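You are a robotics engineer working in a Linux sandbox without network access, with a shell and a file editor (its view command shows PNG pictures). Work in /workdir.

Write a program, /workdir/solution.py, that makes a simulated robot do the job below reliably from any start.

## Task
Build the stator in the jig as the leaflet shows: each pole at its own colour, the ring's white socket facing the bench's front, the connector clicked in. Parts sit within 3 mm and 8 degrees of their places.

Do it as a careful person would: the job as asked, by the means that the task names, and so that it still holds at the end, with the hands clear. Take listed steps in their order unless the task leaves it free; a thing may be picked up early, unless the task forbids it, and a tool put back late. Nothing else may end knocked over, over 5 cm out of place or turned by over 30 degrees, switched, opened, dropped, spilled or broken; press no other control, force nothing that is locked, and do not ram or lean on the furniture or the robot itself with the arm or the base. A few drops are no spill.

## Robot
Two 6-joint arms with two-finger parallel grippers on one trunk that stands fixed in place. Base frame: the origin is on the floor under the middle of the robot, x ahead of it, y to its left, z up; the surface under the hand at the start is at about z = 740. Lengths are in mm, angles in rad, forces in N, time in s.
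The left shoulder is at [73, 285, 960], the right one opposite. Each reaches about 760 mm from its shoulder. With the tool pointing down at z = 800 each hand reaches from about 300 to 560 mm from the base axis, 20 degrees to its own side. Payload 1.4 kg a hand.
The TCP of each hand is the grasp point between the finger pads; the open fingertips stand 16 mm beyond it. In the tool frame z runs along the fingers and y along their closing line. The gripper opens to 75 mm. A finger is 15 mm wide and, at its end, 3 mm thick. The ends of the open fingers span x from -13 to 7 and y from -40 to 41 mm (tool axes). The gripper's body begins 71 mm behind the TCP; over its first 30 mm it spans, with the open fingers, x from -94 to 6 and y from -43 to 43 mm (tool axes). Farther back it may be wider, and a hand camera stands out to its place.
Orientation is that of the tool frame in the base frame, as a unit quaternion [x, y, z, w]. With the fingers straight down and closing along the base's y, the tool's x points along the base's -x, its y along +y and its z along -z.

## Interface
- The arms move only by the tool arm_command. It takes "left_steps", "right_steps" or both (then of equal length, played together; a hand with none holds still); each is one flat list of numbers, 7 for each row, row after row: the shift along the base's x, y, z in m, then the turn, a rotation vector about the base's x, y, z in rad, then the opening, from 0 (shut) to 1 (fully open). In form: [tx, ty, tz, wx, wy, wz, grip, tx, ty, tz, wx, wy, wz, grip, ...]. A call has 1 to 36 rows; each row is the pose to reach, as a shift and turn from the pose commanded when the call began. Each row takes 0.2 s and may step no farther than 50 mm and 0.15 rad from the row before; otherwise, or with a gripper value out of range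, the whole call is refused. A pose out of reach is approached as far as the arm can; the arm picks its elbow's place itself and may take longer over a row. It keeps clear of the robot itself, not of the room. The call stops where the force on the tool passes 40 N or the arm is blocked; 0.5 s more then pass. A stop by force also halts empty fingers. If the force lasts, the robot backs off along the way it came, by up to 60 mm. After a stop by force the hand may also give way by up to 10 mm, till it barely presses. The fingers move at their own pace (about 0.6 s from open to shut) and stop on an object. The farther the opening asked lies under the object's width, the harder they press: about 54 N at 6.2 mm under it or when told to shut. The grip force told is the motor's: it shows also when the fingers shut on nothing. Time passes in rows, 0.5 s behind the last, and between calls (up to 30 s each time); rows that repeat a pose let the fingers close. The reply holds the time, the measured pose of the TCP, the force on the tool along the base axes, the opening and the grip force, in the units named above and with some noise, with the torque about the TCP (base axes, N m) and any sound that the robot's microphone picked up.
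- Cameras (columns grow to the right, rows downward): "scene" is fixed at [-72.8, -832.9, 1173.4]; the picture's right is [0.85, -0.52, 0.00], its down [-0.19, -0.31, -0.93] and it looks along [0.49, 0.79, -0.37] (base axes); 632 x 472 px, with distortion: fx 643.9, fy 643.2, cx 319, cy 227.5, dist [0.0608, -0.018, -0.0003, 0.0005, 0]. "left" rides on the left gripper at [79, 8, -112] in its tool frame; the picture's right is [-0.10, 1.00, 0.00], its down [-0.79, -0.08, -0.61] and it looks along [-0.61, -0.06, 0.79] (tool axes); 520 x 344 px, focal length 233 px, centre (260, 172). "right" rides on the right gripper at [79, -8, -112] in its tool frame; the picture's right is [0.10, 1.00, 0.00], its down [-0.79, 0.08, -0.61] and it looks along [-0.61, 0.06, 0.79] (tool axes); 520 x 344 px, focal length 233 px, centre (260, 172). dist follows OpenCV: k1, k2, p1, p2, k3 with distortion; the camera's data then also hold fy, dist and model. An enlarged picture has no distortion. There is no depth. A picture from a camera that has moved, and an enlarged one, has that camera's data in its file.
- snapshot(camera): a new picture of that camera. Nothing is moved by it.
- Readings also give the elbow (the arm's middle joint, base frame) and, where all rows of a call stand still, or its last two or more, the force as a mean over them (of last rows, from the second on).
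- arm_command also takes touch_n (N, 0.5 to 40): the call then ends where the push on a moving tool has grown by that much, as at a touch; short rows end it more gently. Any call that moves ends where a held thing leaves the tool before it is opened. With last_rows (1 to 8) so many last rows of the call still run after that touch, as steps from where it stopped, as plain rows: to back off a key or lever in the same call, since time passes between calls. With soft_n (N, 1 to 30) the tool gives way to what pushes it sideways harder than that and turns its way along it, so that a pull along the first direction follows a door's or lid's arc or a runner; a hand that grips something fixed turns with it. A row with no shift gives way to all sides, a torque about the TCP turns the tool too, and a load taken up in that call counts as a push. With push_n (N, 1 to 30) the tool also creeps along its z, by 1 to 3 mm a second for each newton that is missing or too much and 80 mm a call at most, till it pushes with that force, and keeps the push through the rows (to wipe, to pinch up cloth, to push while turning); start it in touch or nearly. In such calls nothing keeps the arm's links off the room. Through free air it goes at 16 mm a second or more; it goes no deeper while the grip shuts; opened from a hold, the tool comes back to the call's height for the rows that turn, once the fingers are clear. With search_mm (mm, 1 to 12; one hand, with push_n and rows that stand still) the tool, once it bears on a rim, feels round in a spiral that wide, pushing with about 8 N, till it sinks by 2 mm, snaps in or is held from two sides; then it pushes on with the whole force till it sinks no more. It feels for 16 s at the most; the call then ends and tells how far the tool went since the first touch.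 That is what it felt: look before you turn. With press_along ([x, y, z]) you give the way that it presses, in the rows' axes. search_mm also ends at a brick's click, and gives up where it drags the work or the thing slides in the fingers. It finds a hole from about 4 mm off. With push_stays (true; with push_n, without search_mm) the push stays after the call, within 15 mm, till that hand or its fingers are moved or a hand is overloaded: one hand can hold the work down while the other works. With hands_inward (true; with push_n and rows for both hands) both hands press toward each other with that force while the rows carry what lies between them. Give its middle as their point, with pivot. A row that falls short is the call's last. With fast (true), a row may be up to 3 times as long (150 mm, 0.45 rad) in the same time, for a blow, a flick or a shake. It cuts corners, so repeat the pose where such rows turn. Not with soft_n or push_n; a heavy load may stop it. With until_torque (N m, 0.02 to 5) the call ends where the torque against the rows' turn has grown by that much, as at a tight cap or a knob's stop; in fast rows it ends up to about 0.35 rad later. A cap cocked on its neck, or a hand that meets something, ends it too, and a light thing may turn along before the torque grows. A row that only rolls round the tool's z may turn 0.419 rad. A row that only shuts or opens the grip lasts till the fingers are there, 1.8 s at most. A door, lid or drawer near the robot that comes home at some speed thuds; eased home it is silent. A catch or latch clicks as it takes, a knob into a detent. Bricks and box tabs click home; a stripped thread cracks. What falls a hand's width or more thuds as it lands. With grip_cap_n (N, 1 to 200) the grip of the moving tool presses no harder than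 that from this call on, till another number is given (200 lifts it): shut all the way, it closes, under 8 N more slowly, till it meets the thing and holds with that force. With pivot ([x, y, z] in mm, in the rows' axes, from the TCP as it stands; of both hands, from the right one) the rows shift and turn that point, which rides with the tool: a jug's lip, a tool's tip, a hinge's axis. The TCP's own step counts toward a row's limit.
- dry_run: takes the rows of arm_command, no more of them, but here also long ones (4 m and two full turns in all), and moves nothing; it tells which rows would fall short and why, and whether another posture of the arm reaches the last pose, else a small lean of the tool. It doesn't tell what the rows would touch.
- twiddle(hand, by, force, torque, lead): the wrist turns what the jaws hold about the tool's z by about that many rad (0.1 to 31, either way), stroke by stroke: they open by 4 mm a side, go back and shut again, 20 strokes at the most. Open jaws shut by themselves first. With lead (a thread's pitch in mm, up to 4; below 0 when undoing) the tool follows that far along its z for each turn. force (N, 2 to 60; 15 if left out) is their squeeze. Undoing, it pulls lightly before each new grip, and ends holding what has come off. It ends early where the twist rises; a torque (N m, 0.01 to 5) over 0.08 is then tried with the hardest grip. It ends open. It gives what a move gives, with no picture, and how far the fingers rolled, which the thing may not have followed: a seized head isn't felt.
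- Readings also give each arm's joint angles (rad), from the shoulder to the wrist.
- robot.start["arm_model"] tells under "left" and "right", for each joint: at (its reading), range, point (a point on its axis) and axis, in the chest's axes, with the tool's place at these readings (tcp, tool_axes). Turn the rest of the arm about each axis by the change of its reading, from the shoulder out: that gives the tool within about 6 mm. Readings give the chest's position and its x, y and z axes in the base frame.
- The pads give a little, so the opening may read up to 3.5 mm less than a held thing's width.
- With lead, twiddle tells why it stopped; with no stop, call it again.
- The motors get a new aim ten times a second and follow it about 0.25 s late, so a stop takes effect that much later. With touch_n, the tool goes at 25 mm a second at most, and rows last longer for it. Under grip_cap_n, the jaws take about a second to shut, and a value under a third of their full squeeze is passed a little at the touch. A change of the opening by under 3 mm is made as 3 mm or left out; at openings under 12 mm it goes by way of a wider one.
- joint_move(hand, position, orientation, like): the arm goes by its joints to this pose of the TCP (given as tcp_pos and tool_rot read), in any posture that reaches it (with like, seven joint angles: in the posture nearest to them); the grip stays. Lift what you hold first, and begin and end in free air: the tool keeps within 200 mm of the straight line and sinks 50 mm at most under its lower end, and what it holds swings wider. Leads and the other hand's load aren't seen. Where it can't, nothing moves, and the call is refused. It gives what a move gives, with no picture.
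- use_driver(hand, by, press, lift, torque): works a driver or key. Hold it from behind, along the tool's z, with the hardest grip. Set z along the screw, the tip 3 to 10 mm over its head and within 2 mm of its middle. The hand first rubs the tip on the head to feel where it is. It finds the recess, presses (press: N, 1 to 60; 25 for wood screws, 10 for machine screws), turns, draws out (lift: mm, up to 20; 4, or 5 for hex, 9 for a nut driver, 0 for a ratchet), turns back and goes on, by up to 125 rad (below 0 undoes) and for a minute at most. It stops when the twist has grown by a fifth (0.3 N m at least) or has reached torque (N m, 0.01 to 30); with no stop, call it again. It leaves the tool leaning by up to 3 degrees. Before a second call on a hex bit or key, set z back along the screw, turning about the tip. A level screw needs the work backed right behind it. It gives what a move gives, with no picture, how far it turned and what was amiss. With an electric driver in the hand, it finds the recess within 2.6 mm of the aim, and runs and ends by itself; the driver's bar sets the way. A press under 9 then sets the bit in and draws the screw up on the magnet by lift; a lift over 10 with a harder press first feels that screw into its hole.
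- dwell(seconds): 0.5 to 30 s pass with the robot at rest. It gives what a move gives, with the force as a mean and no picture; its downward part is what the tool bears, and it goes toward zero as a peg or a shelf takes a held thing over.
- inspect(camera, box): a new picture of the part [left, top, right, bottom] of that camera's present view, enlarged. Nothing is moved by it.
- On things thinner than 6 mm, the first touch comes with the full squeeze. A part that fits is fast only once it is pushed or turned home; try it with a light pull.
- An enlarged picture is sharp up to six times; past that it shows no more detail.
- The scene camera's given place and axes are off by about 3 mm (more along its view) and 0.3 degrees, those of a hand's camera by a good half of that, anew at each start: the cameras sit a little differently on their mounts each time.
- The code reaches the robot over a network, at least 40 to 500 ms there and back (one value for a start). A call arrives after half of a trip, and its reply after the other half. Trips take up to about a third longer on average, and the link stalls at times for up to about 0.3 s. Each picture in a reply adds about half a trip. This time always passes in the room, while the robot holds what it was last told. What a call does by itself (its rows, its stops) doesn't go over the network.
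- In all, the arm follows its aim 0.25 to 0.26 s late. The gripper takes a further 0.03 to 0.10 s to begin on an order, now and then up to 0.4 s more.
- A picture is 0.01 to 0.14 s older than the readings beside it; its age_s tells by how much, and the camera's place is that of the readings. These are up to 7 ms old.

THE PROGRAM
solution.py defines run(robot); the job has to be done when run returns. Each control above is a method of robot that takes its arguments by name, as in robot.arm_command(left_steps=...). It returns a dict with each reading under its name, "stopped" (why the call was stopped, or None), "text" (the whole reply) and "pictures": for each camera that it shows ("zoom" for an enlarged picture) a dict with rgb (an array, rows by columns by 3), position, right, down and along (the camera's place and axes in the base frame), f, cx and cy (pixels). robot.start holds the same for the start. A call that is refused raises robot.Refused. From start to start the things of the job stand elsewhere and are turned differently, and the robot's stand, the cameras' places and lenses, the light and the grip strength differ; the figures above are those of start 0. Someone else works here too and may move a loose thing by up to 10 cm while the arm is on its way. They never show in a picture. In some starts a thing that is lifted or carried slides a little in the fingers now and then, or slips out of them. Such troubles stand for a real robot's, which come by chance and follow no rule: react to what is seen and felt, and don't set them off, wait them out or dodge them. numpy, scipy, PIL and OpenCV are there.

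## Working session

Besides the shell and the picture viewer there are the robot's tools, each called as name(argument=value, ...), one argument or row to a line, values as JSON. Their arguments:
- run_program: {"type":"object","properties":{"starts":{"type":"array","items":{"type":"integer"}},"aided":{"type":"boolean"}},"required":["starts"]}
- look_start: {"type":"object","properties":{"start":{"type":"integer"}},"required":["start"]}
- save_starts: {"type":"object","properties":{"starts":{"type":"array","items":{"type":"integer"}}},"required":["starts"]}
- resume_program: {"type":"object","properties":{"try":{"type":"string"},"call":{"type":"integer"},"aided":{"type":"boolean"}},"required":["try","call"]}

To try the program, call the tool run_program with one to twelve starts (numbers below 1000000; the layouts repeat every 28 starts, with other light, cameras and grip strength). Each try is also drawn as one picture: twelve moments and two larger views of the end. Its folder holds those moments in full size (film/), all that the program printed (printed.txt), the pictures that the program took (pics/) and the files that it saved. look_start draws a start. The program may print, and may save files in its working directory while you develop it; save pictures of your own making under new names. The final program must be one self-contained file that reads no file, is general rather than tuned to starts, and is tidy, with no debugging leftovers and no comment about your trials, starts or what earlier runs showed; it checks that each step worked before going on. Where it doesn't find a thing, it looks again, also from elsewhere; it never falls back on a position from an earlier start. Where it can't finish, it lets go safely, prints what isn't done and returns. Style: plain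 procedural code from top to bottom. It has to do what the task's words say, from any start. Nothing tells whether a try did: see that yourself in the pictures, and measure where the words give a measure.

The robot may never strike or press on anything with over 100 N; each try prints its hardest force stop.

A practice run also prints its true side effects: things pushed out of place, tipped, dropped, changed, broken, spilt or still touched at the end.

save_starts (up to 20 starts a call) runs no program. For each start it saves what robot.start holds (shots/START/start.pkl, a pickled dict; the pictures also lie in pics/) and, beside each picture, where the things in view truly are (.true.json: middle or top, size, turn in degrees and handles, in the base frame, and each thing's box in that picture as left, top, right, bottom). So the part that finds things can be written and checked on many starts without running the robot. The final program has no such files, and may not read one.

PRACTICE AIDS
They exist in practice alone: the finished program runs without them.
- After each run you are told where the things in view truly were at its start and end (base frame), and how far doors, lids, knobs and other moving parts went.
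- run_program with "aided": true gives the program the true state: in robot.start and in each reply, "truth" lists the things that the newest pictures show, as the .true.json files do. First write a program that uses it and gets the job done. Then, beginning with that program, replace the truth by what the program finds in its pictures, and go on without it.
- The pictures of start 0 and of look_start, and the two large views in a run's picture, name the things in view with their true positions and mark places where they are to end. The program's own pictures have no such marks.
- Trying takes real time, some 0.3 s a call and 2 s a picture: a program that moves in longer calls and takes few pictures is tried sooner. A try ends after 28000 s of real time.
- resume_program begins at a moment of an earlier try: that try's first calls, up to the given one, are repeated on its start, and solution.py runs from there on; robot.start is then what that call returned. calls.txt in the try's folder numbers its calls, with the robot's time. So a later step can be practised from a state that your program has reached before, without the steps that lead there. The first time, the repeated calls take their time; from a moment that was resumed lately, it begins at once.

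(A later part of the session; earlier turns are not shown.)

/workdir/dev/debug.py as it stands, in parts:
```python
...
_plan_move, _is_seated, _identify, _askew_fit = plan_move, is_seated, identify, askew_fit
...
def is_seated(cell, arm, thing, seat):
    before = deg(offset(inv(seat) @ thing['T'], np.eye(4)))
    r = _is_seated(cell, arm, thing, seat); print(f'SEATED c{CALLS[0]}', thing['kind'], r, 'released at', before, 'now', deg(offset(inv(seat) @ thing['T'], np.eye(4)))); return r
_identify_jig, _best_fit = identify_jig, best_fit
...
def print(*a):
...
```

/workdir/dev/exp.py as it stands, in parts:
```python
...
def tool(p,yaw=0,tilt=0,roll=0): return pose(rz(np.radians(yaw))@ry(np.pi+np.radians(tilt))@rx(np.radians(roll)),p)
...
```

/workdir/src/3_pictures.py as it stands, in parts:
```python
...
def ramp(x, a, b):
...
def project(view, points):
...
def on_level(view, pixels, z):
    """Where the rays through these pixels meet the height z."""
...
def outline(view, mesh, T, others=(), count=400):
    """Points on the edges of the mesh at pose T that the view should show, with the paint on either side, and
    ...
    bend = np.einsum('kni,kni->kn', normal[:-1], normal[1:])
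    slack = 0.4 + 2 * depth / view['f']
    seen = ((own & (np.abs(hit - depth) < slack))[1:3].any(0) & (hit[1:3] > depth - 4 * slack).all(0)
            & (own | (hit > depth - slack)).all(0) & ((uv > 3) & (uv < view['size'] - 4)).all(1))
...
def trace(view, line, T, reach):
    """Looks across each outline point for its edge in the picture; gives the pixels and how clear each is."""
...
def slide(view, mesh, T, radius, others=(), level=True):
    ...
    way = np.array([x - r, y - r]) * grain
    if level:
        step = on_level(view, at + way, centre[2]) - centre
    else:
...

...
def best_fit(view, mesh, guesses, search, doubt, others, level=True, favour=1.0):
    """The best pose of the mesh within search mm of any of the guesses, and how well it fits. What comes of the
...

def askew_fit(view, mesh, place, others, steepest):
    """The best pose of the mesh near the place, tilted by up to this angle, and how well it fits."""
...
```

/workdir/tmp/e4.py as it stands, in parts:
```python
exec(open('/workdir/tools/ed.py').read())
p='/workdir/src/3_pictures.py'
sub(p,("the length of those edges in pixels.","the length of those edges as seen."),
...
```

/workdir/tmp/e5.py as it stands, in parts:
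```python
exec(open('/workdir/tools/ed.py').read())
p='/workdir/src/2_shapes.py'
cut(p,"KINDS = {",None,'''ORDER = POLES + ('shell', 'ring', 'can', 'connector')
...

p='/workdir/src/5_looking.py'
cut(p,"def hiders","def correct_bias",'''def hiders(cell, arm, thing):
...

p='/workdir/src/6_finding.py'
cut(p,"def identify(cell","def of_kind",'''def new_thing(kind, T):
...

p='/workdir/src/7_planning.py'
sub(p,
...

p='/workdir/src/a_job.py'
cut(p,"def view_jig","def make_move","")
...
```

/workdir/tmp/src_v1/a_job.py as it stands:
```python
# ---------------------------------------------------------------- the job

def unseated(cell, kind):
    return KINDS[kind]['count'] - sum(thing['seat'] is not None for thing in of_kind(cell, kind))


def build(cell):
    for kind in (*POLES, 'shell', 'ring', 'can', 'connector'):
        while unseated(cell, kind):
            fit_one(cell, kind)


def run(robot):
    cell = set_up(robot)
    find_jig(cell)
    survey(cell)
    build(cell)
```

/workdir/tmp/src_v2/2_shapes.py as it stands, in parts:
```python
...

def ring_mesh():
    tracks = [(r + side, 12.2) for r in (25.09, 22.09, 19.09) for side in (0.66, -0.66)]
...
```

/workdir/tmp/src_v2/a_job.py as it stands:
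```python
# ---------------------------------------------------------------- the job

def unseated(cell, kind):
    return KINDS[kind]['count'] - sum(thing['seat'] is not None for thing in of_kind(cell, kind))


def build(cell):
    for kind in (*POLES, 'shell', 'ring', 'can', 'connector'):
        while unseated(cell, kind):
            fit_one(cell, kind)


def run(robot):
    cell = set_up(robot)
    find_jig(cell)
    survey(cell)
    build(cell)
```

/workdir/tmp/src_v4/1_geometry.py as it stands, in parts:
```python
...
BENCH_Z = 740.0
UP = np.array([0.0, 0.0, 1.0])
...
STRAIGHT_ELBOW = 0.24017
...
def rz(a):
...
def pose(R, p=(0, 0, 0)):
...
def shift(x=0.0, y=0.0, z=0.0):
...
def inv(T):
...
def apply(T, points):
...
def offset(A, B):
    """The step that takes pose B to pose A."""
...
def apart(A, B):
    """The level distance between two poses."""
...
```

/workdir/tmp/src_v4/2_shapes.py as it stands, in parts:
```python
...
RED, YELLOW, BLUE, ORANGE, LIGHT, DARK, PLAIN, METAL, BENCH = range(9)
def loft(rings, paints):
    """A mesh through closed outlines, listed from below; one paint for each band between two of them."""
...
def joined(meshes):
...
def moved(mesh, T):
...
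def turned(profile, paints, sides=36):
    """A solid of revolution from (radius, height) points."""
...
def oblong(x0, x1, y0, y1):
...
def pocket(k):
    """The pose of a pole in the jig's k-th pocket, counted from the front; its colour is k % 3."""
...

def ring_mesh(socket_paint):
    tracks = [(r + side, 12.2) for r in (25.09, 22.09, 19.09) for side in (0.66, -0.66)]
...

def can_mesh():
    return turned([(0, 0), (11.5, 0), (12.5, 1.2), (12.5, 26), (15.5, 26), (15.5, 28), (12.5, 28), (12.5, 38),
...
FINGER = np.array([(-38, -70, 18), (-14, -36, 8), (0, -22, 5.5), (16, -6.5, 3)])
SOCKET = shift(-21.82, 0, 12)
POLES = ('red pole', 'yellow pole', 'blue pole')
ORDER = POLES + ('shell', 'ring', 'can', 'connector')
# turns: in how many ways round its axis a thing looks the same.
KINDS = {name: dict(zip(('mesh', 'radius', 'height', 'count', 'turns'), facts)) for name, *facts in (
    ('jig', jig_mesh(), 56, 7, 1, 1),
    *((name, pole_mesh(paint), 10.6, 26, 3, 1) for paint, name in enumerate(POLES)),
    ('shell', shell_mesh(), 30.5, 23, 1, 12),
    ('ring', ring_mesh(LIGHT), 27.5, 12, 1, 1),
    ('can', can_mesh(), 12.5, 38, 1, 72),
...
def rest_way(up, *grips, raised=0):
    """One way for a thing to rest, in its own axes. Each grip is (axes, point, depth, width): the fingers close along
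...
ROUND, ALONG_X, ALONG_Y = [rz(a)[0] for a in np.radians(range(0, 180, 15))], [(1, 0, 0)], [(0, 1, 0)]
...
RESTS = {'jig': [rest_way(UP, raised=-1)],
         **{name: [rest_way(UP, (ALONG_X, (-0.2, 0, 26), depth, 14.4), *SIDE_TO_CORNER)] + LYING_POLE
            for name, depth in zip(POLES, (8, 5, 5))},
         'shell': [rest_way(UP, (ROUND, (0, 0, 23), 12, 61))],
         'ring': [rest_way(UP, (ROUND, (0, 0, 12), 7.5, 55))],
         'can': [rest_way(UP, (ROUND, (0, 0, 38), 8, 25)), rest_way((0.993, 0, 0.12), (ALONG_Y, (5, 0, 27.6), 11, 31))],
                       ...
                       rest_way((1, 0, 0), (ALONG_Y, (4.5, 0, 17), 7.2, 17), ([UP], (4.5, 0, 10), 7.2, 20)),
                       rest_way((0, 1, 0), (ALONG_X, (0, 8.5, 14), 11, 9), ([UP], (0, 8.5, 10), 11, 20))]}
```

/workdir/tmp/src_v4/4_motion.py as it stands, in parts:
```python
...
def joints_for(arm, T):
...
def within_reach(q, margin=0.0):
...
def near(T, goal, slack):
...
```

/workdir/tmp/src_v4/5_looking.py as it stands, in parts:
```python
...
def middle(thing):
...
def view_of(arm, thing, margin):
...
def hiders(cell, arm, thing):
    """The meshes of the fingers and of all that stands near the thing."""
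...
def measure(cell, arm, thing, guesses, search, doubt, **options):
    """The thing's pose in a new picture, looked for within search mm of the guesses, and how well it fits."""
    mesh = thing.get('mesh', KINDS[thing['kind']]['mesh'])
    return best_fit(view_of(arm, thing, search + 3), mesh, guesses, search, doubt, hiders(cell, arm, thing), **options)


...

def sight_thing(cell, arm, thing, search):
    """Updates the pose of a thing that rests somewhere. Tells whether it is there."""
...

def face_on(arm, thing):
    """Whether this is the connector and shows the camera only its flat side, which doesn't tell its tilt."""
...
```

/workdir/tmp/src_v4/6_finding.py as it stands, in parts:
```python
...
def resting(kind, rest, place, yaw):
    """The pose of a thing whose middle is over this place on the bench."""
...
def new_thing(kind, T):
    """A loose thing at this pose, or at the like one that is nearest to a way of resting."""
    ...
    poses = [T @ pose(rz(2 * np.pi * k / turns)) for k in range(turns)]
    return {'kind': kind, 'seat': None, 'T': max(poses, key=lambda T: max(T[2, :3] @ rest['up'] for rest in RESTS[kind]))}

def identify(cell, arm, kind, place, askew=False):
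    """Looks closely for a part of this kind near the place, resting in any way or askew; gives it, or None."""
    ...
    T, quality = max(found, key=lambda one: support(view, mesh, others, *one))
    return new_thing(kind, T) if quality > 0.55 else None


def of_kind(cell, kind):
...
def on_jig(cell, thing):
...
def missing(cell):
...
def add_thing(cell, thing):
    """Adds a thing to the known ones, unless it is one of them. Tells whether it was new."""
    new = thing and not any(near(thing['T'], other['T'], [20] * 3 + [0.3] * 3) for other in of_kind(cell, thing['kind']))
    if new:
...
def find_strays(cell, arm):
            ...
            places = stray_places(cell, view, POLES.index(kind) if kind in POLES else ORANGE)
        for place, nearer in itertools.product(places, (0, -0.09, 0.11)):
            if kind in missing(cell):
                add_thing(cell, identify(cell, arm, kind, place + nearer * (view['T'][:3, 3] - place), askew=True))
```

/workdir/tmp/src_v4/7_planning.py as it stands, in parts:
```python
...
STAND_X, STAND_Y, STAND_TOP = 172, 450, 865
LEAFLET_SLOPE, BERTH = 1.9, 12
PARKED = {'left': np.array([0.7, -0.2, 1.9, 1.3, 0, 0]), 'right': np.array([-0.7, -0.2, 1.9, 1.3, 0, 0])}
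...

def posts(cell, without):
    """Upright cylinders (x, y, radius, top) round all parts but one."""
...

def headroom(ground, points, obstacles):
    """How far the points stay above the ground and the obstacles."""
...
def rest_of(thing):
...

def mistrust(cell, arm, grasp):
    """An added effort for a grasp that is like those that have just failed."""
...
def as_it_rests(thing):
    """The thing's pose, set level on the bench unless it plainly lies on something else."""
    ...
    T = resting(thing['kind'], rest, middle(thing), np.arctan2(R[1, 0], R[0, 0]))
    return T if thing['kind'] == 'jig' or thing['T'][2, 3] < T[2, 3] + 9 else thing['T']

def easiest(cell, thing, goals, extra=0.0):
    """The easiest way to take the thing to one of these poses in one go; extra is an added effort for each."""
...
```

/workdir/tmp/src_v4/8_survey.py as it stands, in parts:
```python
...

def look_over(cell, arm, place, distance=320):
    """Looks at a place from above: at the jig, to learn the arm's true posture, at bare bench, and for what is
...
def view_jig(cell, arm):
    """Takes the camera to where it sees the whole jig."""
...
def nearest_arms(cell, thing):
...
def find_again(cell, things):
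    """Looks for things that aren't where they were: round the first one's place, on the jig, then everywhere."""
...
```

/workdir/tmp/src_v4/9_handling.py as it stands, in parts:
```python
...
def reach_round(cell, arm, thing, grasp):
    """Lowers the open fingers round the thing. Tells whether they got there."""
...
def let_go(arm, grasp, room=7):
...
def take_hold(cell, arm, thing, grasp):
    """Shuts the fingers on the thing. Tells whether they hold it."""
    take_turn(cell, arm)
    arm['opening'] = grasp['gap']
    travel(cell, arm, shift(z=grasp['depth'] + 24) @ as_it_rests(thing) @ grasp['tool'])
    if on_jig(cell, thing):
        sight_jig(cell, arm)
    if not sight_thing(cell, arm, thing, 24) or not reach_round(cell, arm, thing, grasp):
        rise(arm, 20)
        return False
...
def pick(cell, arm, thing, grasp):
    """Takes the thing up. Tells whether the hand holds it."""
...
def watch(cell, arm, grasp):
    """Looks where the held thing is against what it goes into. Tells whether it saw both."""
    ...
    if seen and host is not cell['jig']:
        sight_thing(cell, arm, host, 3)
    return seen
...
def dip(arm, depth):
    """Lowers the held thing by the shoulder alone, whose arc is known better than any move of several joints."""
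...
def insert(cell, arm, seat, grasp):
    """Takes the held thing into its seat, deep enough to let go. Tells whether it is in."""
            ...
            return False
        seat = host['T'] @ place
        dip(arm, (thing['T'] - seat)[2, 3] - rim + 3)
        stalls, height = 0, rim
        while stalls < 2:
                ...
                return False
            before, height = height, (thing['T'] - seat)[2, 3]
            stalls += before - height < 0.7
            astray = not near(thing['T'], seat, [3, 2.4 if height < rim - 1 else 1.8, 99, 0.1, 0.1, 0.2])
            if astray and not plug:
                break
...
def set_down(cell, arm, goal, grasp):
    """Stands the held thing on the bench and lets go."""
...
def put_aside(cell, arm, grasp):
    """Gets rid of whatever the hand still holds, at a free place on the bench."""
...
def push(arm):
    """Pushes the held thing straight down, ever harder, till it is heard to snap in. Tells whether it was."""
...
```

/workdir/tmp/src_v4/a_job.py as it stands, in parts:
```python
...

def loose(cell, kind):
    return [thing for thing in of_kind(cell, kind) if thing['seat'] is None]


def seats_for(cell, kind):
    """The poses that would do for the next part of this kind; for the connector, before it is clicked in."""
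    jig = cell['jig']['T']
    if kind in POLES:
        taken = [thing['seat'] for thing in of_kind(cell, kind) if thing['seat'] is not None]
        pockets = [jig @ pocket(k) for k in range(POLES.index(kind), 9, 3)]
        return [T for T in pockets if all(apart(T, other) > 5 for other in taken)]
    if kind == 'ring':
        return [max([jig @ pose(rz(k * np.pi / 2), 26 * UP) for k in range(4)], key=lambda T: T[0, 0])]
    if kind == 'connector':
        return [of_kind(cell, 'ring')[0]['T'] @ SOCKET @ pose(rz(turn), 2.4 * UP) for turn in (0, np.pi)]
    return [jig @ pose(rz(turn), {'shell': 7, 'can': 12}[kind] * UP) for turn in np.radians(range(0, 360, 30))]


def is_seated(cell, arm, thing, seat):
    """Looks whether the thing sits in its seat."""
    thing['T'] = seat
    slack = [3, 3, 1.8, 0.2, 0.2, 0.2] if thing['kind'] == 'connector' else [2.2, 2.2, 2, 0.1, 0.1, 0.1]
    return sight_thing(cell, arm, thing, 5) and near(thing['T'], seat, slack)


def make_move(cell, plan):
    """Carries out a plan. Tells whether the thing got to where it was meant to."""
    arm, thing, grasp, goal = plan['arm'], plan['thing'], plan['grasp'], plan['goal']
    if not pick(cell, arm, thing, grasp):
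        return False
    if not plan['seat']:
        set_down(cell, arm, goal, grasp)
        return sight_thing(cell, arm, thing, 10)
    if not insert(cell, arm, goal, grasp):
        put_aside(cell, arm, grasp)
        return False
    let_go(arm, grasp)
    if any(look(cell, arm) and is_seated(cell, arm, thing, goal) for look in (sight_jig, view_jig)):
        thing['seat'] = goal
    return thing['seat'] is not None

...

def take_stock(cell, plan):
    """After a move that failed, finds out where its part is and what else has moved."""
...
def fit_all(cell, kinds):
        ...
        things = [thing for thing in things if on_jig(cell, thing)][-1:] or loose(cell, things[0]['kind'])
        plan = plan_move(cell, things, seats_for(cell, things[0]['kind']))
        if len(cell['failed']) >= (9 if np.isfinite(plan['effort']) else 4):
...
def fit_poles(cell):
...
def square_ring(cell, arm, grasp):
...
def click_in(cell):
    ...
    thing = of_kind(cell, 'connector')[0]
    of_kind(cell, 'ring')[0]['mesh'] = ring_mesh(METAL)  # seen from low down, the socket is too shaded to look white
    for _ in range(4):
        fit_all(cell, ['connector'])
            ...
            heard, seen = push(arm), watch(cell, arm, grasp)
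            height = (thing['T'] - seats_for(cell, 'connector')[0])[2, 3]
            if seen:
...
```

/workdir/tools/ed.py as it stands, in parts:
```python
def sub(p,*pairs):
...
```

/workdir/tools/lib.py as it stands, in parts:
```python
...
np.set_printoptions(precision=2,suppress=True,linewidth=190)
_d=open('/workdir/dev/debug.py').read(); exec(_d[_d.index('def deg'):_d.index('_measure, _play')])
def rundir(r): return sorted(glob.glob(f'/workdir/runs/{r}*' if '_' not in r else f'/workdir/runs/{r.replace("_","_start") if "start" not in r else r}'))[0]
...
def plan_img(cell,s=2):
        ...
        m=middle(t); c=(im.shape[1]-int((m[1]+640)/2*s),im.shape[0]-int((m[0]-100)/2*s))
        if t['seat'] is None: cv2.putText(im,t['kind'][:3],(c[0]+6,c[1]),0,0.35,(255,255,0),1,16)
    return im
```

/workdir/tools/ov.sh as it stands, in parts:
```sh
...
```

View /workdir/tmp/a.png

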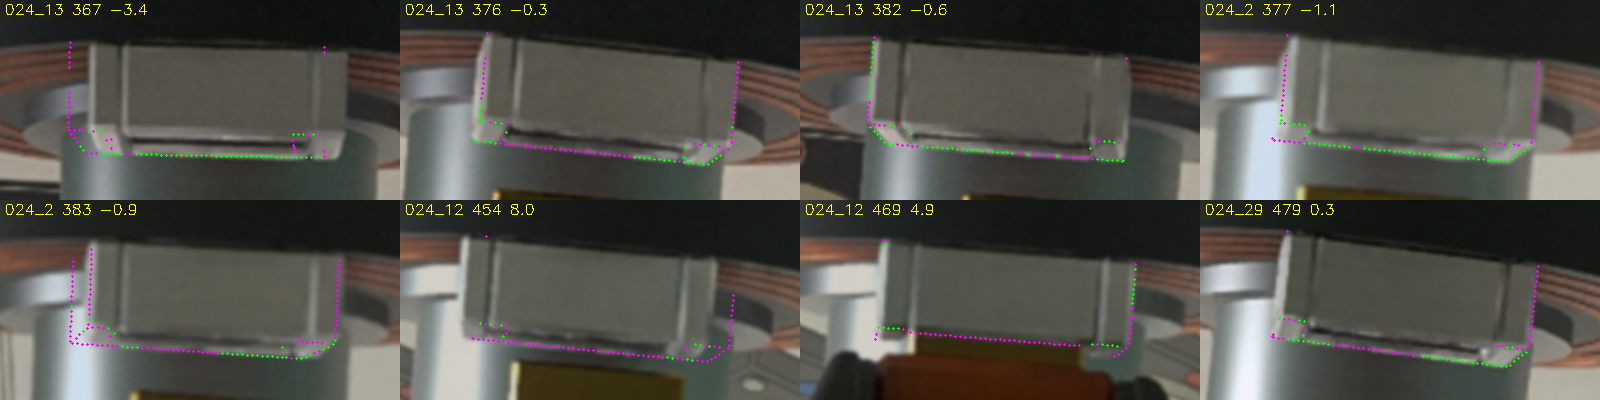

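```bash
cd /workdir && python3 - <<'E'
exec(open('tools/ed.py').read())
sub('src/3_pictures.py',("""    slack = 0.4 + 2 * depth / view['f']
""","""    slack = (0.4 + 2 * depth / view['f']) * np.where(own & (own[1] != own[2]), 10, 1)
"""),("""(hit[1:3] > depth - 4 * slack).all(0)""","""(hit > depth - 4 * slack)[1:3].all(0)"""),
("""    if level:
        step = on_level""","""    if level and view['T'][2, 3] - centre[2] > 0.3 * depth:
        step = on_level"""),
("""def askew_fit(""",'''def find_socket(view, T, others):
    """The ring's pose, turned round its axis to where the edges of its socket show best."""
    line = outline(view, SOCKET_MESH, T, others, 300)
    if len(line['points']) < 10:
        return T
    line['paints'][:] = METAL
    turns = np.linspace(-0.2, 0.2, 81)
    poses = [T @ pose(rz(turn)) for turn in turns]
    before, after = (project(view, apply(X, line['points']))[0] for X in poses[40:42])
    telling = np.abs(((after - before) * line['across']).sum(1))
    scores = np.convolve([trace(view, line, X, 1)[1] @ telling + 1e-3 for X in poses], [1, 2, 1], 'same')
    return poses[np.argmax(scores * (1 - 0.15 * ramp(np.abs(turns), 0, 0.06)))]


def askew_fit('''))
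cut('src/2_shapes.py',"def ring_mesh(","def can_mesh",'''def socket_mesh():
    outer, inner = oblong(-4.5, 4.5, -8.55, 8.55), oblong(-2.45, 2.45, -6.45, 6.45)
    levels = (outer, -1), (outer, 5.9), (inner, 5.9), (inner, 0)
    return moved(loft([np.c_[outline, np.full(4, z)] for outline, z in levels], [LIGHT] * 3), SOCKET)


def ring_mesh():
    tracks = [(r + side, 12.2) for r in (25.09, 22.09, 19.09) for side in (0.66, -0.66)]
    return joined([turned([(13.16, 0), (26.5, 0), (27.5, 1), (27.5, 12), *tracks, (14.2, 12), (13.16, 10.9), (13.16, 0),
                           (13.26, 0)], [DARK] * 3 + [DARK, ORANGE] * 3 + [DARK] * 4, 40), SOCKET_MESH])


''')
sub('src/2_shapes.py',("SOCKET = shift(-21.82, 0, 12)\n","SOCKET = shift(-21.82, 0, 12)\nSOCKET_MESH = socket_mesh()\n"),("ring_mesh(LIGHT)","ring_mesh()"),
("""([UP], (0, 8.5, 10), 11, 20))]}""","""([UP], (0, 8.5, 10), 11, 20)),
                       rest_way(-UP, (ALONG_Y, (0, 0, 5), 9, 17))]}"""))
sub('src/5_looking.py',("""    mesh = thing.get('mesh', KINDS[thing['kind']]['mesh'])
    return best_fit(view_of(arm, thing, search + 3), mesh, guesses, search, doubt, hiders(cell, arm, thing), **options)
""","""    view, others = view_of(arm, thing, search + 3), hiders(cell, arm, thing)
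    T, quality = best_fit(view, KINDS[thing['kind']]['mesh'], guesses, search, doubt, others, **options)
    return find_socket(view, T, others) if thing['kind'] == 'ring' else T, quality
"""))
sub('src/a_job.py',("""    of_kind(cell, 'ring')[0]['mesh'] = ring_mesh(METAL)  # seen from low down, the socket is too shaded to look white
""",""))
E
cat > tmp/t4.py <<'E'
exec(open('/workdir/tools/lib.py').read())
import collections
for r in sys.argv[1:]:
    L=loadlog(r); P={e['n']:e for e in L if e['kind']=='pic'}; out=[]; prev=None
    for m in L:
        if m['kind']=='measure' and m['what']=='ring' and 'T0' in m:
            v=toview(P[m['n']]); g=m['T0'].copy(); oth=others_of(m)
            if prev is not None and not m['held'] and np.abs(prev[:3,3]-g[:3,3]).max()<3: g=prev
            T,q=best_fit(v,KINDS['ring']['mesh'],[g] if m['search']<8 else [shift(z=z)@g for z in (0,-3,3)],m['search'],m['doubt'],oth,level=m['level']); T2=find_socket(v,T,oth)
            prev=None if m['held'] else T2
            y=lambda T:np.degrees(np.arctan2(T[1,0],T[0,0]))
            out.append(f"{'h' if m['held'] else ''}{y(m['T']):.0f}>{y(T):.1f}>{y(T2):.1f}({q:.1f})")
    print(r,' '.join(out))
E
python3 tmp/t4.py 024_29 024_13 024_2 024_12
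```

```text
024_29 157>152.6>159.8(0.9) 160>159.2>159.2(0.9) 160>159.3>159.3(0.9) 160>159.2>159.2(0.9) 160>159.3>159.3(0.9) h160>159.4>159.4(0.9) h-1>-0.9>-0.9(1.0) h-1>-1.0>-1.0(0.9) h-0>-0.7>-0.7(1.0) h-1>-1.8>-1.8(1.0) h-1>-1.7>-1.7(0.9) -1>-1.1>-1.4(0.9) -8>-2.2>-3.4(0.5) -8>-6.0>-0.6(0.4) -9>0.2>-3.3(0.4) -8>-3.7>-4.3(0.5) -9>-5.2>-4.9(0.6) -15>-3.8>-3.8(0.6) -15>-3.7>-3.7(0.5) -15>-3.8>-4.4(0.4) -2>-4.6>-4.6(0.4) -9>-3.7>-4.6(0.4) -15>-3.7>-4.3(0.4) -14>-4.6>-5.4(0.4) -15>-9.3>-4.1(0.3) -15>-4.2>-5.6(0.4) -15>-6.6>-6.6(0.4) -16>-6.5>-6.5(0.4) -16>-6.5>-6.5(0.3) -14>-5.7>-5.7(0.3) -6>-5.4>-5.4(0.3) -15>-5.1>-5.1(0.3) -15>-4.3>-6.3(0.3) -15>-4.9>-6.9(0.3) -22>-5.0>-7.1(0.3) -11>-6.7>-11.0(0.3) -22>-11.4>-11.4(0.3) -22>-11.2>-11.2(0.3) -9>-9.0>-9.3(0.7) -13>-8.9>-9.2(0.8) -9>-8.9>-9.2(0.8) -9>-8.6>-8.6(0.7) -9>-8.8>-9.4(0.7) -9>-8.8>-9.3(0.7) -13>-8.8>-9.3(0.7) -9>-9.1>-9.4(0.7) -5>-8.7>-9.3(0.7) -5>-8.6>-8.6(0.6) -9>-8.5>-8.5(0.7) -13>-8.7>-9.0(0.7) -9>-8.8>-9.4(0.6) -9>-8.9>-9.5(0.6) -16>-8.8>-9.3(0.6)
024_13 68>68.5>68.5(0.9) 68>68.5>68.5(0.9) 68>68.5>68.5(0.8) h68>68.6>68.6(0.9) h4>4.3>4.3(0.9) h5>4.9>4.9(0.8) h5>4.9>4.9(0.9) h5>4.9>4.9(0.9) 5>5.0>5.0(0.9) 4>4.1>3.8(0.8) 4>4.2>3.9(0.8) 4>4.2>4.0(0.8) -0>4.2>3.7(0.6) 7>4.1>3.9(0.8) 4>4.3>4.3(0.7) 8>4.4>3.6(0.7) 4>4.3>4.0(0.7) -3>4.5>4.2(0.7) 4>4.1>3.8(0.7) -2>4.3>3.8(0.6) 3>4.2>3.9(0.7) 4>4.3>3.7(0.6) 4>4.2>3.7(0.5) 5>4.6>4.3(0.9) 2>4.5>4.2(0.9)
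024_2 47>47.2>47.2(0.9) 47>47.2>47.2(0.8) 47>47.2>47.2(0.8) h47>47.3>47.6(0.9) h-1>-0.4>-0.4(0.9) h-1>-0.6>-0.6(0.9) h-1>-0.8>-0.8(0.9) h-1>-0.9>-0.6(0.9) -1>-1.0>-0.7(0.9) -1>-0.3>-0.5(0.8) -5>-0.3>-1.2(0.7) -1>-0.4>-1.3(0.7) -1>-0.4>-1.3(0.7) 3>-0.9>-1.2(0.7) 1>-0.9>-0.6(0.7) -0>-0.9>-0.9(0.7) -7>0.4>-0.1(0.6) 0>-5.9>-0.4(0.5) 0>0.4>-0.5(0.6) 0>0.2>-0.1(0.7) 5>0.2>-0.9(0.6) -1>0.3>-0.9(0.7) -0>0.3>-0.8(0.7) 4>0.3>-0.8(0.7) -1>-0.3>-0.6(0.8) -1>-0.7>-1.3(0.9)
024_12 30>29.9>29.4(0.9) 30>30.1>30.1(0.9) 30>30.2>30.2(0.8) 30>30.0>30.0(0.9) h30>30.1>30.4(0.9) h1>1.8>1.8(0.9) h1>1.7>1.9(0.9) h1>1.5>1.8(0.9) h1>1.4>1.7(0.9) h1>1.5>1.5(0.9) h1>1.6>1.6(0.9) 1>1.6>1.0(0.9) -4>1.0>0.7(0.8) 1>1.0>0.7(0.7) 1>1.1>1.1(0.8) -3>1.3>0.5(0.7) 1>1.3>0.7(0.7) 1>1.4>0.8(0.7) -2>1.4>0.5(0.7) 4>1.3>0.7(0.6) 4>1.7>1.7(0.7) 1>1.8>1.5(0.7) 1>2.0>1.4(0.6) 2>2.2>2.4(0.5) 0>1.0>0.1(0.9) 0>0.2>-0.3(0.9) 0>0.1>-0.2(0.9)
```

```bash
cd /workdir && cat > tmp/t5.py <<'E'
exec(open('/workdir/tools/lib.py').read())
import collections
Q=collections.defaultdict(list)
for r in ('29','2','4','7','12','13','3','5'):
    L=loadlog('024_'+r)
    for m in L:
        if m['kind']=='measure' and m.get('search')==24 and m['what']!='jig': Q[m['what'],m['T0'][2,2]>0.9].append(round(m['q'],2))
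for k in Q: print(k,sorted(Q[k]))
E
python3 tmp/t5.py; tools/ov.sh 024_3 | grep -n -A3 -B2 'blue' | cut -c1-140 | tail -14;  tools/ov.sh 024_7 | grep  -A3 -B1 'INSERT' | cut -c1-140
```

```text
('red pole', np.True_) [0.0, 0.0, 0.81, 0.83, 0.88, 0.88, 0.89, 0.89, 0.9, 0.9, 0.9, 0.91, 0.92, 0.92, 0.93, 0.93, 0.93, 0.93, 0.93, 0.94, 0.95, 0.95, 0.95, 0.95, 0.95, 0.97, 0.98, 0.99, 1.0, 1.0, 1.0, 1.0, 1.0]
('yellow pole', np.True_) [0.22, 0.83, 0.88, 0.88, 0.89, 0.9, 0.9, 0.9, 0.9, 0.91, 0.91, 0.91, 0.91, 0.92, 0.92, 0.92, 0.92, 0.92, 0.92, 0.92, 0.93, 0.93, 0.93, 0.93, 0.93, 0.94, 0.94, 0.95, 0.99, 1.0, 1.0, 1.0]
('blue pole', np.True_) [0.0, 0.85, 0.88, 0.88, 0.89, 0.92, 0.92, 0.92, 0.92, 0.92, 0.92, 0.93, 0.93, 0.93, 0.93, 0.93, 0.94, 0.94, 0.95, 0.95, 0.96, 0.97, 0.98, 0.99, 0.99, 0.99, 1.0, 1.0, 1.0, 1.0]
('shell', np.True_) [0.67, 0.68, 0.72, 0.83, 0.86, 0.93, 0.93]
('ring', np.True_) [0.87, 0.88, 0.9, 0.91, 0.92, 0.92, 0.94]
('can', np.True_) [0.13, 0.8, 0.8, 0.81, 0.81, 0.82, 0.82, 0.83]
('connector', np.False_) [0.76, 0.79, 0.84, 0.85, 0.85, 0.89, 0.93, 0.93, 0.96]
('connector', np.True_) [0.8, 0.85, 0.88, 0.89, 0.89, 0.89, 0.9, 0.9, 0.91]
('yellow pole', np.False_) [0.95, 1.0]
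28:SEATED c486 blue False released at [0.63 1.63 2.69 1.69 0.85 0.52] now [-0.33 3.37 2.77 -0.43 -0.04 0.36]
29:SEATED c490 blue True 2.77
30-SEATED c494 red True -1.02
31-SEATED c495 red True -0.68
32-SEATED c496 red True -0.28
--
34-SEATED c498 yellow True -0.4
35-SEATED c499 yellow True -0.04
36:SEATED c500 blue True 0.31
37:SEATED c501 blue True -0.24
38:SEATED c502 blue True 0.09
39-PLAN c502 shell [465 -163 749] right seat [495 -80 761 ] effort 0.89 z [0 0 -1] [0 0 -1]
40-SEATED c539 shell True -0.82
41-PLAN c539 ring [491 -319 744] right seat [495 -80 780 ] effort 0.98 z [0.22 0.14 -0.97] [0.26 0.01 -0.97]
PLAN c354 blue [587 284 751] left seat [499 -2.54 754 ] effort 5.7 z [0.02 -0.34 -0.94] [0.33 -0.08 -0.94]
INSERT c409 False
SEATED c420 red True -0.28
SEATED c421 red True -0.22
SEATED c422 red True -0.41
```

```bash
cd /workdir && cat > tmp/t6.py <<'E'
exec(open('/workdir/tools/lib.py').read())
for r in ('2','4','7','12','13','3'):
    L=loadlog('024_'+r); out={'top':[],'low':[],'far':[]}
    for m in L:
        if m['kind']=='measure' and m['what']=='ring' and 'T0' in m and not m['held'] and m['T'][2,3]>770:
            jig=[T for k,T in m['others'] if k=='jig'][0]; cam=[e for e in L if e['kind']=='pic' and e['n']==m['n']][0]['T'][:3,3]
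            ray=m['T'][:3,3]-cam; d=np.linalg.norm(ray)
            out['low' if -ray[2]/d<0.4 else 'far' if d>200 else 'top'].append(np.r_[(m['T']-jig)[:3,3],d])
    print(r,*[(k,len(v),np.median(v,0)) for k,v in out.items() if v])
E
python3 tmp/t6.py; ls runs/024_start13; grep -i ring runs/024_start13/*.txt | grep -v '#' | head -5; python3 -c "
import json,glob
for s in (0,1,2):
  for t in json.load(open(glob.glob(f'/workdir/shots/{s}/pics/*scene.true.json')[0])):
    if 'ring' in str(t) or 'conn' in str(t): print(t)
"
```

```text
2 ('top', 2, array([  0.72,  -0.14,  24.84, 179.6 ])) ('low', 15, array([  0.32,  -0.31,  25.44, 180.19])) ('far', 1, array([  1.75,   0.91,  24.29, 217.17]))
4 ('top', 7, array([  0.37,   0.79,  24.78, 185.08])) ('far', 3, array([  0.45,   0.86,  24.68, 207.71]))
7 ('top', 7, array([ -0.08,  -0.52,  24.89, 188.8 ])) ('far', 3, array([ -0.23,  -0.47,  24.67, 206.75]))
12 ('top', 2, array([ -0.33,  -0.8 ,  25.13, 176.39])) ('low', 12, array([  0.58,  -0.92,  25.48, 180.25])) ('far', 2, array([ -0.33,  -1.16,  24.23, 250.85]))
13 ('top', 2, array([ -0.34,  -0.79,  24.88, 175.45])) ('low', 14, array([  0.91,  -0.6 ,  25.48, 174.92])) ('far', 1, array([  0.32,  -0.67,  24.45, 213.74]))
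3 ('top', 6, array([  1.07,  -0.51,  24.77, 185.43])) ('far', 4, array([  1.16,  -0.49,  24.49, 210.52]))
calls.txt
film
film.png
full.txt
log.pkl
pics
printed.txt
solution.py
runs/024_start13/full.txt:PLAN c521 ring [ 430.22 -264.17  744.11] up [-0.  0.  1.] right seat [486.9  -45.73 780.  ] effort 1.67 z [ 0.04  0.34 -0.94] [ 0.32  0.11 -0.94] q [0.54 0.93 1.18 0.73 0.09 0.19] 0.2
runs/024_start13/full.txt:SEATED c546 ring True released at [-1.47 -0.74  0.64 -0.52  0.77  0.31] now [-1.24 -0.52 -1.16 -0.1   0.04  0.6 ]
runs/024_start13/full.txt:SEATED c700 ring True released at [ 0.45 -1.   -1.08  0.12 -0.02  0.71] now [ 0.27 -0.69 -1.55 -0.13  0.12 -2.58]
```

```bash
cd /workdir && ls shots/0 shots/0/pics; python3 -c "
import json,glob
for s in (0,1,2):
  d=json.load(open(glob.glob(f'/workdir/shots/{s}/**/*scene.true.json',recursive=True)[0]))
  d=d if isinstance(d,list) else d['things'] if 'things' in d else list(d.values())[0]
  for t in d:
    if 'ring' in str(t) or 'conn' in str(t): print(str(t)[:250])
"
```

```text
shots/0:
pics
start.pkl

shots/0/pics:
000_left.json
000_left.png
000_left.true.json
000_right.json
000_right.png
000_right.true.json
000_scene.json
000_scene.png
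000_scene.true.json
{'name': 'bus ring', 'centre': [422.0, -430.0, 749.0], 'size': [55.0, 55.0, 18.0], 'yaw': -69.0, 'tilt': 0, 'foot_top_z': [740.0, 758.0], 'box': [484, 368, 537, 407]}
{'name': 'phase connector', 'centre': [439.0, -352.0, 744.0], 'size': [17.0, 9.0, 20.0], 'yaw': -173.0, 'tilt': 90, 'foot_top_z': [740.0, 749.0], 'box': [460, 343, 480, 358]}
{'name': 'bus ring', 'centre': [340.0, -355.0, 749.0], 'size': [55.0, 55.0, 18.0], 'yaw': 70.0, 'tilt': 0, 'foot_top_z': [740.0, 758.0], 'box': [302, 320, 337, 344]}
{'name': 'phase connector', 'centre': [413.0, -325.0, 744.0], 'size': [17.0, 9.0, 20.0], 'yaw': 75.0, 'tilt': 90, 'foot_top_z': [740.0, 749.0], 'box': [342, 309, 356, 319]}
{'name': 'bus ring', 'centre': [386.0, -218.0, 749.0], 'size': [55.0, 55.0, 18.0], 'yaw': -42.0, 'tilt': 0, 'foot_top_z': [740.0, 758.0], 'box': [524, 257, 560, 288]}
{'name': 'phase connector', 'centre': [610.0, -219.0, 744.0], 'size': [17.0, 9.0, 20.0], 'yaw': 178.0, 'tilt': 90, 'foot_top_z': [740.0, 749.0], 'box': [526, 143, 539, 155]}
```

```bash
cd /workdir && python3 - <<'E'
exec(open('tools/ed.py').read())
sub('src/2_shapes.py',("(r + side, 12.2) for r in (25.09, 22.09, 19.09)","(r + side, 12) for r in (25, 22, 19)"),("shift(-21.82, 0, 12)","shift(-21.75, 0, 12)"))
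cut('src/5_looking.py',"def sight_thing(","def face_on",'''def sight_thing(cell, arm, thing, search, enough=0.5):
    """Updates the pose of a thing that rests somewhere. Tells whether it is there."""
    heights, about = [0] if search < 8 else [0, -3, 3], shift(*middle(thing))
    turns = np.arange(14) * np.pi / 7 if search > 20 and KINDS[thing['kind']]['turns'] < 3 else [0]
    guesses = [about @ pose(rz(turn), z * UP) @ inv(about) @ thing['T'] for turn in turns for z in heights]
    T, quality = measure(cell, arm, thing, guesses, search,
                         [search] * 2 + [min(search, 5)] + [search / 500] * 2 + [search / 60], favour=1.1)
    if quality > enough:
        thing['T'] = T
    return quality > enough


''')
sub('src/6_finding.py',("""    return new_thing(kind, T) if quality > 0.55 else None
""","""    pixels = project(view, apply(T, mesh['faces']))[0]
    return new_thing(kind, T) if quality > 0.55 and ((pixels > 0) & (pixels < view['size'])).all() else None
"""),("[20] * 3 + [0.3] * 3","[26] * 3 + [0.3] * 3"),("'seat': None","'fitted': False"),
("""        for place, nearer in itertools.product(places, (0, -0.09, 0.11)):
            if kind in missing(cell):
                add_thing(cell, identify(cell, arm, kind, place + nearer * (view['T'][:3, 3] - place), askew=True))
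""","""        for place, height in itertools.product(places, (65, 20, 42) if kind in ORDER[-2:] else (32, 14, 54)):
            if kind in missing(cell):
                place = on_level(view, project(view, place)[0], BENCH_Z + height)
                add_thing(cell, identify(cell, arm, kind, place, askew=True))
"""))
cut('src/7_planning.py',"def posts(","def headroom",'''def posts(cell, without, doubt=6):
    """Upright cylinders (x, y, radius, top) round all parts but one; round loose ones they are larger by the doubt."""
    found = [(0, 0, 0, 0)]
    for thing in cell['things']:
        kind, T = KINDS[thing['kind']], thing['T']
        if thing is without or thing is cell['jig']:
            continue
        if thing['fitted']:
            found.append((*T[:2, 3], kind['radius'], T[2, 3] + kind['height'] - 1))
            if thing['kind'] == 'ring':
                found.append((*(T @ SOCKET)[:2, 3], 10, T[2, 3] + 17))
        elif T[2, 2] > 0.9:
            found.append((*T[:2, 3], kind['radius'] + doubt, BENCH_Z + kind['height'] + 1 + doubt))
        else:
            found.append((*middle(thing)[:2], kind['height'] / 2 + 3 + doubt, BENCH_Z + 2 * kind['radius'] - 2 + doubt))
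    return np.array(found, float)


''')
E
grep -n "posts(\|'seat'\|obstacles" src/*.py | cut -c1-170
```

```text
src/7_planning.py:30:def posts(cell, without, doubt=6):
src/7_planning.py:48:def headroom(ground, points, obstacles):
src/7_planning.py:49:    """How far the points stay above the ground and the obstacles."""
src/7_planning.py:51:    over = np.linalg.norm(points[:, None, :2] - obstacles[:, :2], axis=2) < obstacles[:, 2]
src/7_planning.py:52:    return (points[:, 2] - np.maximum(ground[at[:, 0], at[:, 1]], (over * obstacles[:, 3]).max(1))).min()
src/7_planning.py:64:    here, points, obstacles = tool_pose(arm), hand_points(arm['opening']), posts(cell, arm['load']) + [0, 0, 10, 0]
src/7_planning.py:71:        if headroom(cell['ground'], swept, obstacles) > 13 and swept[:, 2].min() > BENCH_Z + KINDS['can']['height']:
src/7_planning.py:116:def effort(cell, arm, T, grasp, fingers, obstacles):
src/7_planning.py:122:    if headroom(cell['ground'], apply(T, grasp[fingers]), obstacles) < 0:
src/7_planning.py:124:    cramped = headroom(cell['wide ground'], apply(T, grasp['body']), obstacles + [0, 0, BERTH, 0]) < 0
src/7_planning.py:137:def efforts(cell, T, rest, fingers, obstacles):
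src/7_planning.py:139:    return np.array([[effort(cell, arm, T, grasp, fingers, obstacles) for grasp in grasps(rest)]
src/7_planning.py:153:    rest, obstacles = rest_of(thing), posts(cell, thing)
src/7_planning.py:154:    total = efforts(cell, as_it_rests(thing), rest, 'open', obstacles) + np.reshape(extra, (-1, 1, 1)) + [
src/7_planning.py:155:        efforts(cell, goal, rest, 'ajar', obstacles) for goal in goals]
src/7_planning.py:165:    for x, y, radius, _ in [*posts(cell, thing), (*cell['jig']['T'][:2, 3], 60, 0)]:
src/7_planning.py:179:    kind, obstacles = thing['kind'], posts(cell, thing)
src/7_planning.py:182:    ending = np.min([efforts(cell, goal, rest, 'ajar', obstacles) + more for goal, more in zip(goals, extra)], 0)
src/7_planning.py:183:    return stops, [(efforts(cell, stop, rest, 'open', obstacles) + ending).min() + 2 + apart(stop, thing['T']) / 200
src/8_survey.py:44:            cell['jig'] = {'kind': 'jig', 'T': as_it_rests({'kind': 'jig', 'T': seen}), 'seat': None}
src/9_handling.py:178:    obstacles = posts(cell, thing)
src/9_handling.py:179:    set_down(cell, arm, min(stops, key=lambda stop: effort(cell, arm, stop, grasp, 'open', obstacles)), grasp)
src/a_job.py:4:    return [thing for thing in of_kind(cell, kind) if thing['seat'] is None]
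src/a_job.py:11:        taken = [thing['seat'] for thing in of_kind(cell, kind) if thing['seat'] is not None]
src/a_job.py:33:    if not plan['seat']:
src/a_job.py:41:        thing['seat'] = goal
src/a_job.py:42:    return thing['seat'] is not None
src/a_job.py:47:    things = [thing for kind in kinds for thing in of_kind(cell, kind) if thing['seat'] is not None]
src/a_job.py:50:            things = [thing for thing in things if not is_seated(cell, arm, thing, thing['seat'])]
src/a_job.py:59:        thing['seat'] = next((seat for seat in seats_for(cell, thing['kind']) if near(thing['T'], seat, slack)), None)
src/a_job.py:88:        elif plan['seat']:
src/a_job.py:108:        turn = offset(ring['seat'], ring['T'])[5]
src/a_job.py:129:            thing['seat'] = thing['T'] if heard or height < 1.5 else None
```

```bash
cd /workdir && python3 - <<'E'
exec(open('tools/ed.py').read())
cut('src/7_planning.py',"def effort(","def mistrust",'''def surroundings(cell, thing):
    """The posts that the hand must keep off, and those that it had better."""
    return posts(cell, thing, 0), posts(cell, thing)


def effort(cell, arm, T, grasp, fingers, obstacles):
    """How awkward this grasp is on a thing at pose T; infinite if it can't be done."""
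    tool, (tight, roomy) = T @ grasp['tool'], obstacles
    q, lean = joints_for(arm, tool), np.arccos(np.clip(-tool[2, 2], -1, 1))
    if lean > MOST_LEAN or not within_reach(q, 0.1) or not within_reach(joints_for(arm, shift(z=35) @ tool), 0.06):
        return np.inf
    hand = apply(T, grasp[fingers])
    if headroom(cell['ground'], hand, tight) < 0:
        return np.inf
    grazing = headroom(cell['ground'], hand, roomy) < 0
    cramped = headroom(cell['wide ground'], apply(T, grasp['body']), roomy + [0, 0, BERTH, 0]) < 0
    unfit = grasp['spare'] and on_jig(cell, {'T': T})
    return ((lean / 0.5) ** 2 + (0.8 / (q[2] - STRAIGHT_ELBOW)) ** 4 + (q[5] / 2.4) ** 4
            + 25 * grazing + 8 * cramped + 12 * unfit)


''')
sub('src/7_planning.py',("LEAFLET_SLOPE, BERTH = 1.9, 12","LEAFLET_SLOPE, BERTH, MOST_LEAN = 1.9, 12, 1.07"),
("rest_of(thing), posts(cell, thing)","rest_of(thing), surroundings(cell, thing)"),
("thing['kind'], posts(cell, thing)","thing['kind'], surroundings(cell, thing)"),
("return T if thing['kind'] == 'jig' or thing['T'][2, 3]","return T if thing['T'][2, 3]"))
sub('src/8_survey.py',("""            cell['jig'] = {'kind': 'jig', 'T': as_it_rests({'kind': 'jig', 'T': seen}), 'seat': None}
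""","""            cell['jig'] = new_thing('jig', squared(seen))
"""),("""def look_over(""",'''def squared(T):
    """The jig's pose, set level, and square to the robot if it is as nearly so as the arm's readings can tell."""
    yaw = np.arctan2(T[1, 0], T[0, 0])
    square = round(yaw * 2 / np.pi) * np.pi / 2
    return resting('jig', RESTS['jig'][0], T[:3, 3], square if abs(yaw - square) < 0.15 else yaw)


def look_over('''))
sub('src/9_handling.py',("    obstacles = posts(cell, thing)\n","    obstacles = surroundings(cell, thing)\n"),
("sight_thing(cell, arm, host, 3)","sight_thing(cell, arm, host, 3, enough=0.35)"),
("""    arm['opening'] = grasp['gap']
""","""    arm['opening'], expected = grasp['gap'], thing['T']
"""),
("""    if not sight_thing(cell, arm, thing, 24) or not reach_round(cell, arm, thing, grasp):
""","""    there = sight_thing(cell, arm, thing, 24) and near(thing['T'], expected, [40] * 3 + [0.3] * 3)
    if not there or not reach_round(cell, arm, thing, grasp):
"""),
("""        seat = host['T'] @ place
        dip(arm, (thing['T'] - seat)[2, 3] - rim + 3)
""","""        dip(arm, (thing['T'] - host['T'] @ place)[2, 3] - rim + 3)
"""),
("""            before, height = height""","""            seat = host['T'] @ place
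            before, height = height"""),
("if astray and not plug:","if astray:"))
cut('src/a_job.py',"def loose(","def take_stock",'''def loose(cell, kind):
    return [thing for thing in of_kind(cell, kind) if not thing['fitted']]


def seats_for(cell, kind):
    """The poses that would do for a part of this kind; for the connector, before it is clicked in."""
    jig = cell['jig']['T']
    if kind in POLES:
        return [jig @ pocket(k) for k in range(POLES.index(kind), 9, 3)]
    if kind == 'ring':
        return [max([jig @ pose(rz(k * np.pi / 2), 26 * UP) for k in range(4)], key=lambda T: T[0, 0])]
    if kind == 'connector':
        return [of_kind(cell, 'ring')[0]['T'] @ SOCKET @ pose(rz(turn), 2.4 * UP) for turn in (0, np.pi)]
    return [jig @ pose(rz(turn), {'shell': 7, 'can': 12}[kind] * UP) for turn in np.radians(range(0, 360, 30))]


def free_seats(cell, kind):
    return [seat for seat in seats_for(cell, kind)
            if not any(thing['fitted'] and apart(seat, thing['T']) < 8 for thing in of_kind(cell, kind))]


def seat_of(cell, thing):
    """The seat that is nearest to the thing."""
    return min(seats_for(cell, thing['kind']), key=lambda seat: np.linalg.norm(offset(seat, thing['T'])))


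def sits_in(thing, seat):
    play_mm, tilt = (3, 0.2) if thing['kind'] == 'connector' else (2.2, 0.08)
    turn = 4 if thing['kind'] in ('shell', 'can') else 0.125
    return near(thing['T'], shift(z=-1) @ seat, [play_mm, play_mm, 3, tilt, tilt, turn])


def is_seated(cell, arm, thing):
    """Looks whether the thing sits in its seat."""
    seat = thing['T'] = seat_of(cell, thing)
    return sight_thing(cell, arm, thing, 5) and sits_in(thing, seat)


def make_move(cell, plan):
    """Carries out a plan. Tells whether the thing got to where it was meant to."""
    arm, thing, grasp, goal = plan['arm'], plan['thing'], plan['grasp'], plan['goal']
    if not pick(cell, arm, thing, grasp):
        return False
    if not plan['seat']:
        set_down(cell, arm, goal, grasp)
        return sight_thing(cell, arm, thing, 10)
    if not insert(cell, arm, goal, grasp):
        put_aside(cell, arm, grasp)
        return False
    let_go(arm, grasp)
    thing['fitted'] = any(look(cell, arm) and is_seated(cell, arm, thing) for look in (sight_jig, view_jig))
    return thing['fitted']


def out_of_place(cell, kinds):
    """Those fitted parts of these kinds that neither camera sees in their seats."""
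    things = [thing for kind in kinds for thing in of_kind(cell, kind) if thing['fitted']]
    for arm in nearest_arms(cell, cell['jig']):
        if things and view_jig(cell, arm):
            things = [thing for thing in things if not is_seated(cell, arm, thing)]
    return things


def track_down(cell, things):
    """Finds things again; those that turn out to sit in a seat count as fitted."""
    find_again(cell, things)
    for thing in [thing for kind in ORDER for thing in loose(cell, kind) if on_jig(cell, thing)]:
        thing['fitted'] = any(sits_in(thing, seat) for seat in free_seats(cell, thing['kind']))


''')
sub('src/a_job.py',("things, seats_for(cell, things[0]['kind']))","things, free_seats(cell, things[0]['kind']))"),
("offset(ring['seat'], ring['T'])[5]","offset(seat_of(cell, ring), ring['T'])[5]"),
("(thing['T'] - seats_for(cell, 'connector')[0])[2, 3]","(thing['T'] - seat_of(cell, thing))[2, 3]"),
("thing['seat'] = thing['T'] if heard or height < 1.5 else None","thing['fitted'] = heard or height < 1.5"))
sub('dev/debug.py',("""def is_seated(cell, arm, thing, seat):
""","""def is_seated(cell, arm, thing):
    seat = seat_of(cell, thing)
"""),("_is_seated(cell, arm, thing, seat)","_is_seated(cell, arm, thing)"))
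sub('tools/lib.py',("if t['seat'] is None:","if not t.get('fitted'):"))
E
sed -n '/^def click_in/,/^def withdraw/p' src/a_job.py
```

```text
def click_in(cell):
    """Takes the connector from above where it stands in the socket, and pushes it home."""
    thing = of_kind(cell, 'connector')[0]
    for _ in range(4):
        fit_all(cell, ['connector'])
        plan = easiest(cell, thing, [thing['T']])
        arm, grasp = plan['arm'], plan['grasp']
        if np.isfinite(plan['effort']) and take_hold(cell, arm, thing, grasp):
            heard, seen = push(arm), watch(cell, arm, grasp)
            height = (thing['T'] - seat_of(cell, thing))[2, 3]
            if seen:
                square_ring(cell, arm, grasp)
            thing['fitted'] = heard or height < 1.5
            let_go(arm, grasp)
            if heard or (seen and height < -0.8):
                return
    raise RuntimeError('the connector would not click in')


def build(cell):
    fit_poles(cell)
    fit_all(cell, ORDER[:-1])
    click_in(cell)
    amiss = out_of_place(cell, ['ring', 'can', 'connector'])
    if amiss:
        raise RuntimeError('out of place at the last look: ' + ', '.join(thing['kind'] for thing in amiss))


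def withdraw(cell):
```

```bash
cd /workdir && python3 - <<'E'
exec(open('tools/ed.py').read())
sub('src/a_job.py',("""    seat = thing['T'] = seat_of(cell, thing)
""","""    seat = seat_of(cell, thing)
    if thing['kind'] != 'ring':
        thing['T'] = seat
"""))
cut('src/a_job.py',"def click_in(","def withdraw",'''def press_home(cell, thing, clicked):
    """Takes the connector from above where it stands in the socket, pushes it home unless it is, and squares the
    ring by it. Tells whether it is clicked in."""
    plan = easiest(cell, thing, [thing['T']])
    arm, grasp = plan['arm'], plan['grasp']
    if np.isfinite(plan['effort']) and take_hold(cell, arm, thing, grasp):
        clicked = clicked or push(arm)
        if watch(cell, arm, grasp):
            clicked = clicked or (thing['T'] - seat_of(cell, thing))[2, 3] < -1.2
            square_ring(cell, arm, grasp)
        let_go(arm, grasp)
    if not clicked:
        cell['failed'].append((arm['hand'], grasp['tool']))
    return clicked


def fit_connector(cell):
    """Fits the connector and clicks it in, then looks the finished stator over."""
    clicked = False
    for _ in range(5):
        fit_all(cell, ['connector'])
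        thing = of_kind(cell, 'connector')[0]
        clicked = press_home(cell, thing, clicked)
        amiss = [other['kind'] for other in out_of_place(cell, ['ring', 'can', 'connector'])]
        if clicked and not amiss:
            return
        if not clicked and 'connector' in amiss:
            track_down(cell, [thing])
    raise RuntimeError(f"the {' and '.join(amiss)} stayed out of place" if clicked else 'the connector would not click in')


def build(cell):
    fit_poles(cell)
    fit_all(cell, ORDER[:-1])
    fit_connector(cell)


''')
E
for r in 2 4 7 12 13 3; do grep -B3 -A5 -E 'snap|click' runs/024_start$r/full.txt | grep -E 'at #|!!' | cut -c1-120; done; ./mk.sh
```

```text
  !! call 711 ['heard: snap']
     at #416 [ 0.09 -0.12 -1.17 -0.04  0.14  0.49] 
  !! call 671 ['heard: snap']
     at #387 [-0.29 -0.01 -1.04 -0.01  0.07  1.61] 
  !! call 774 ['heard: snap']
     at #452 [ 0.39 -0.04 -1.01  0.2  -0.5  -3.48] 
  !! call 832 ['heard: snap']
     at #479 [ 0.26 -0.03 -1.03 -0.53  0.29  2.89] 
  !! call 689 ['heard: snap']
     at #405 [  3.42  -0.21  -0.67  -0.01 -13.03  -1.61] 
  !! call 668 ['heard: snap']
     at #380 [ 0.28 -0.13 -1.07 -0.29 -0.06 -1.02] 
```

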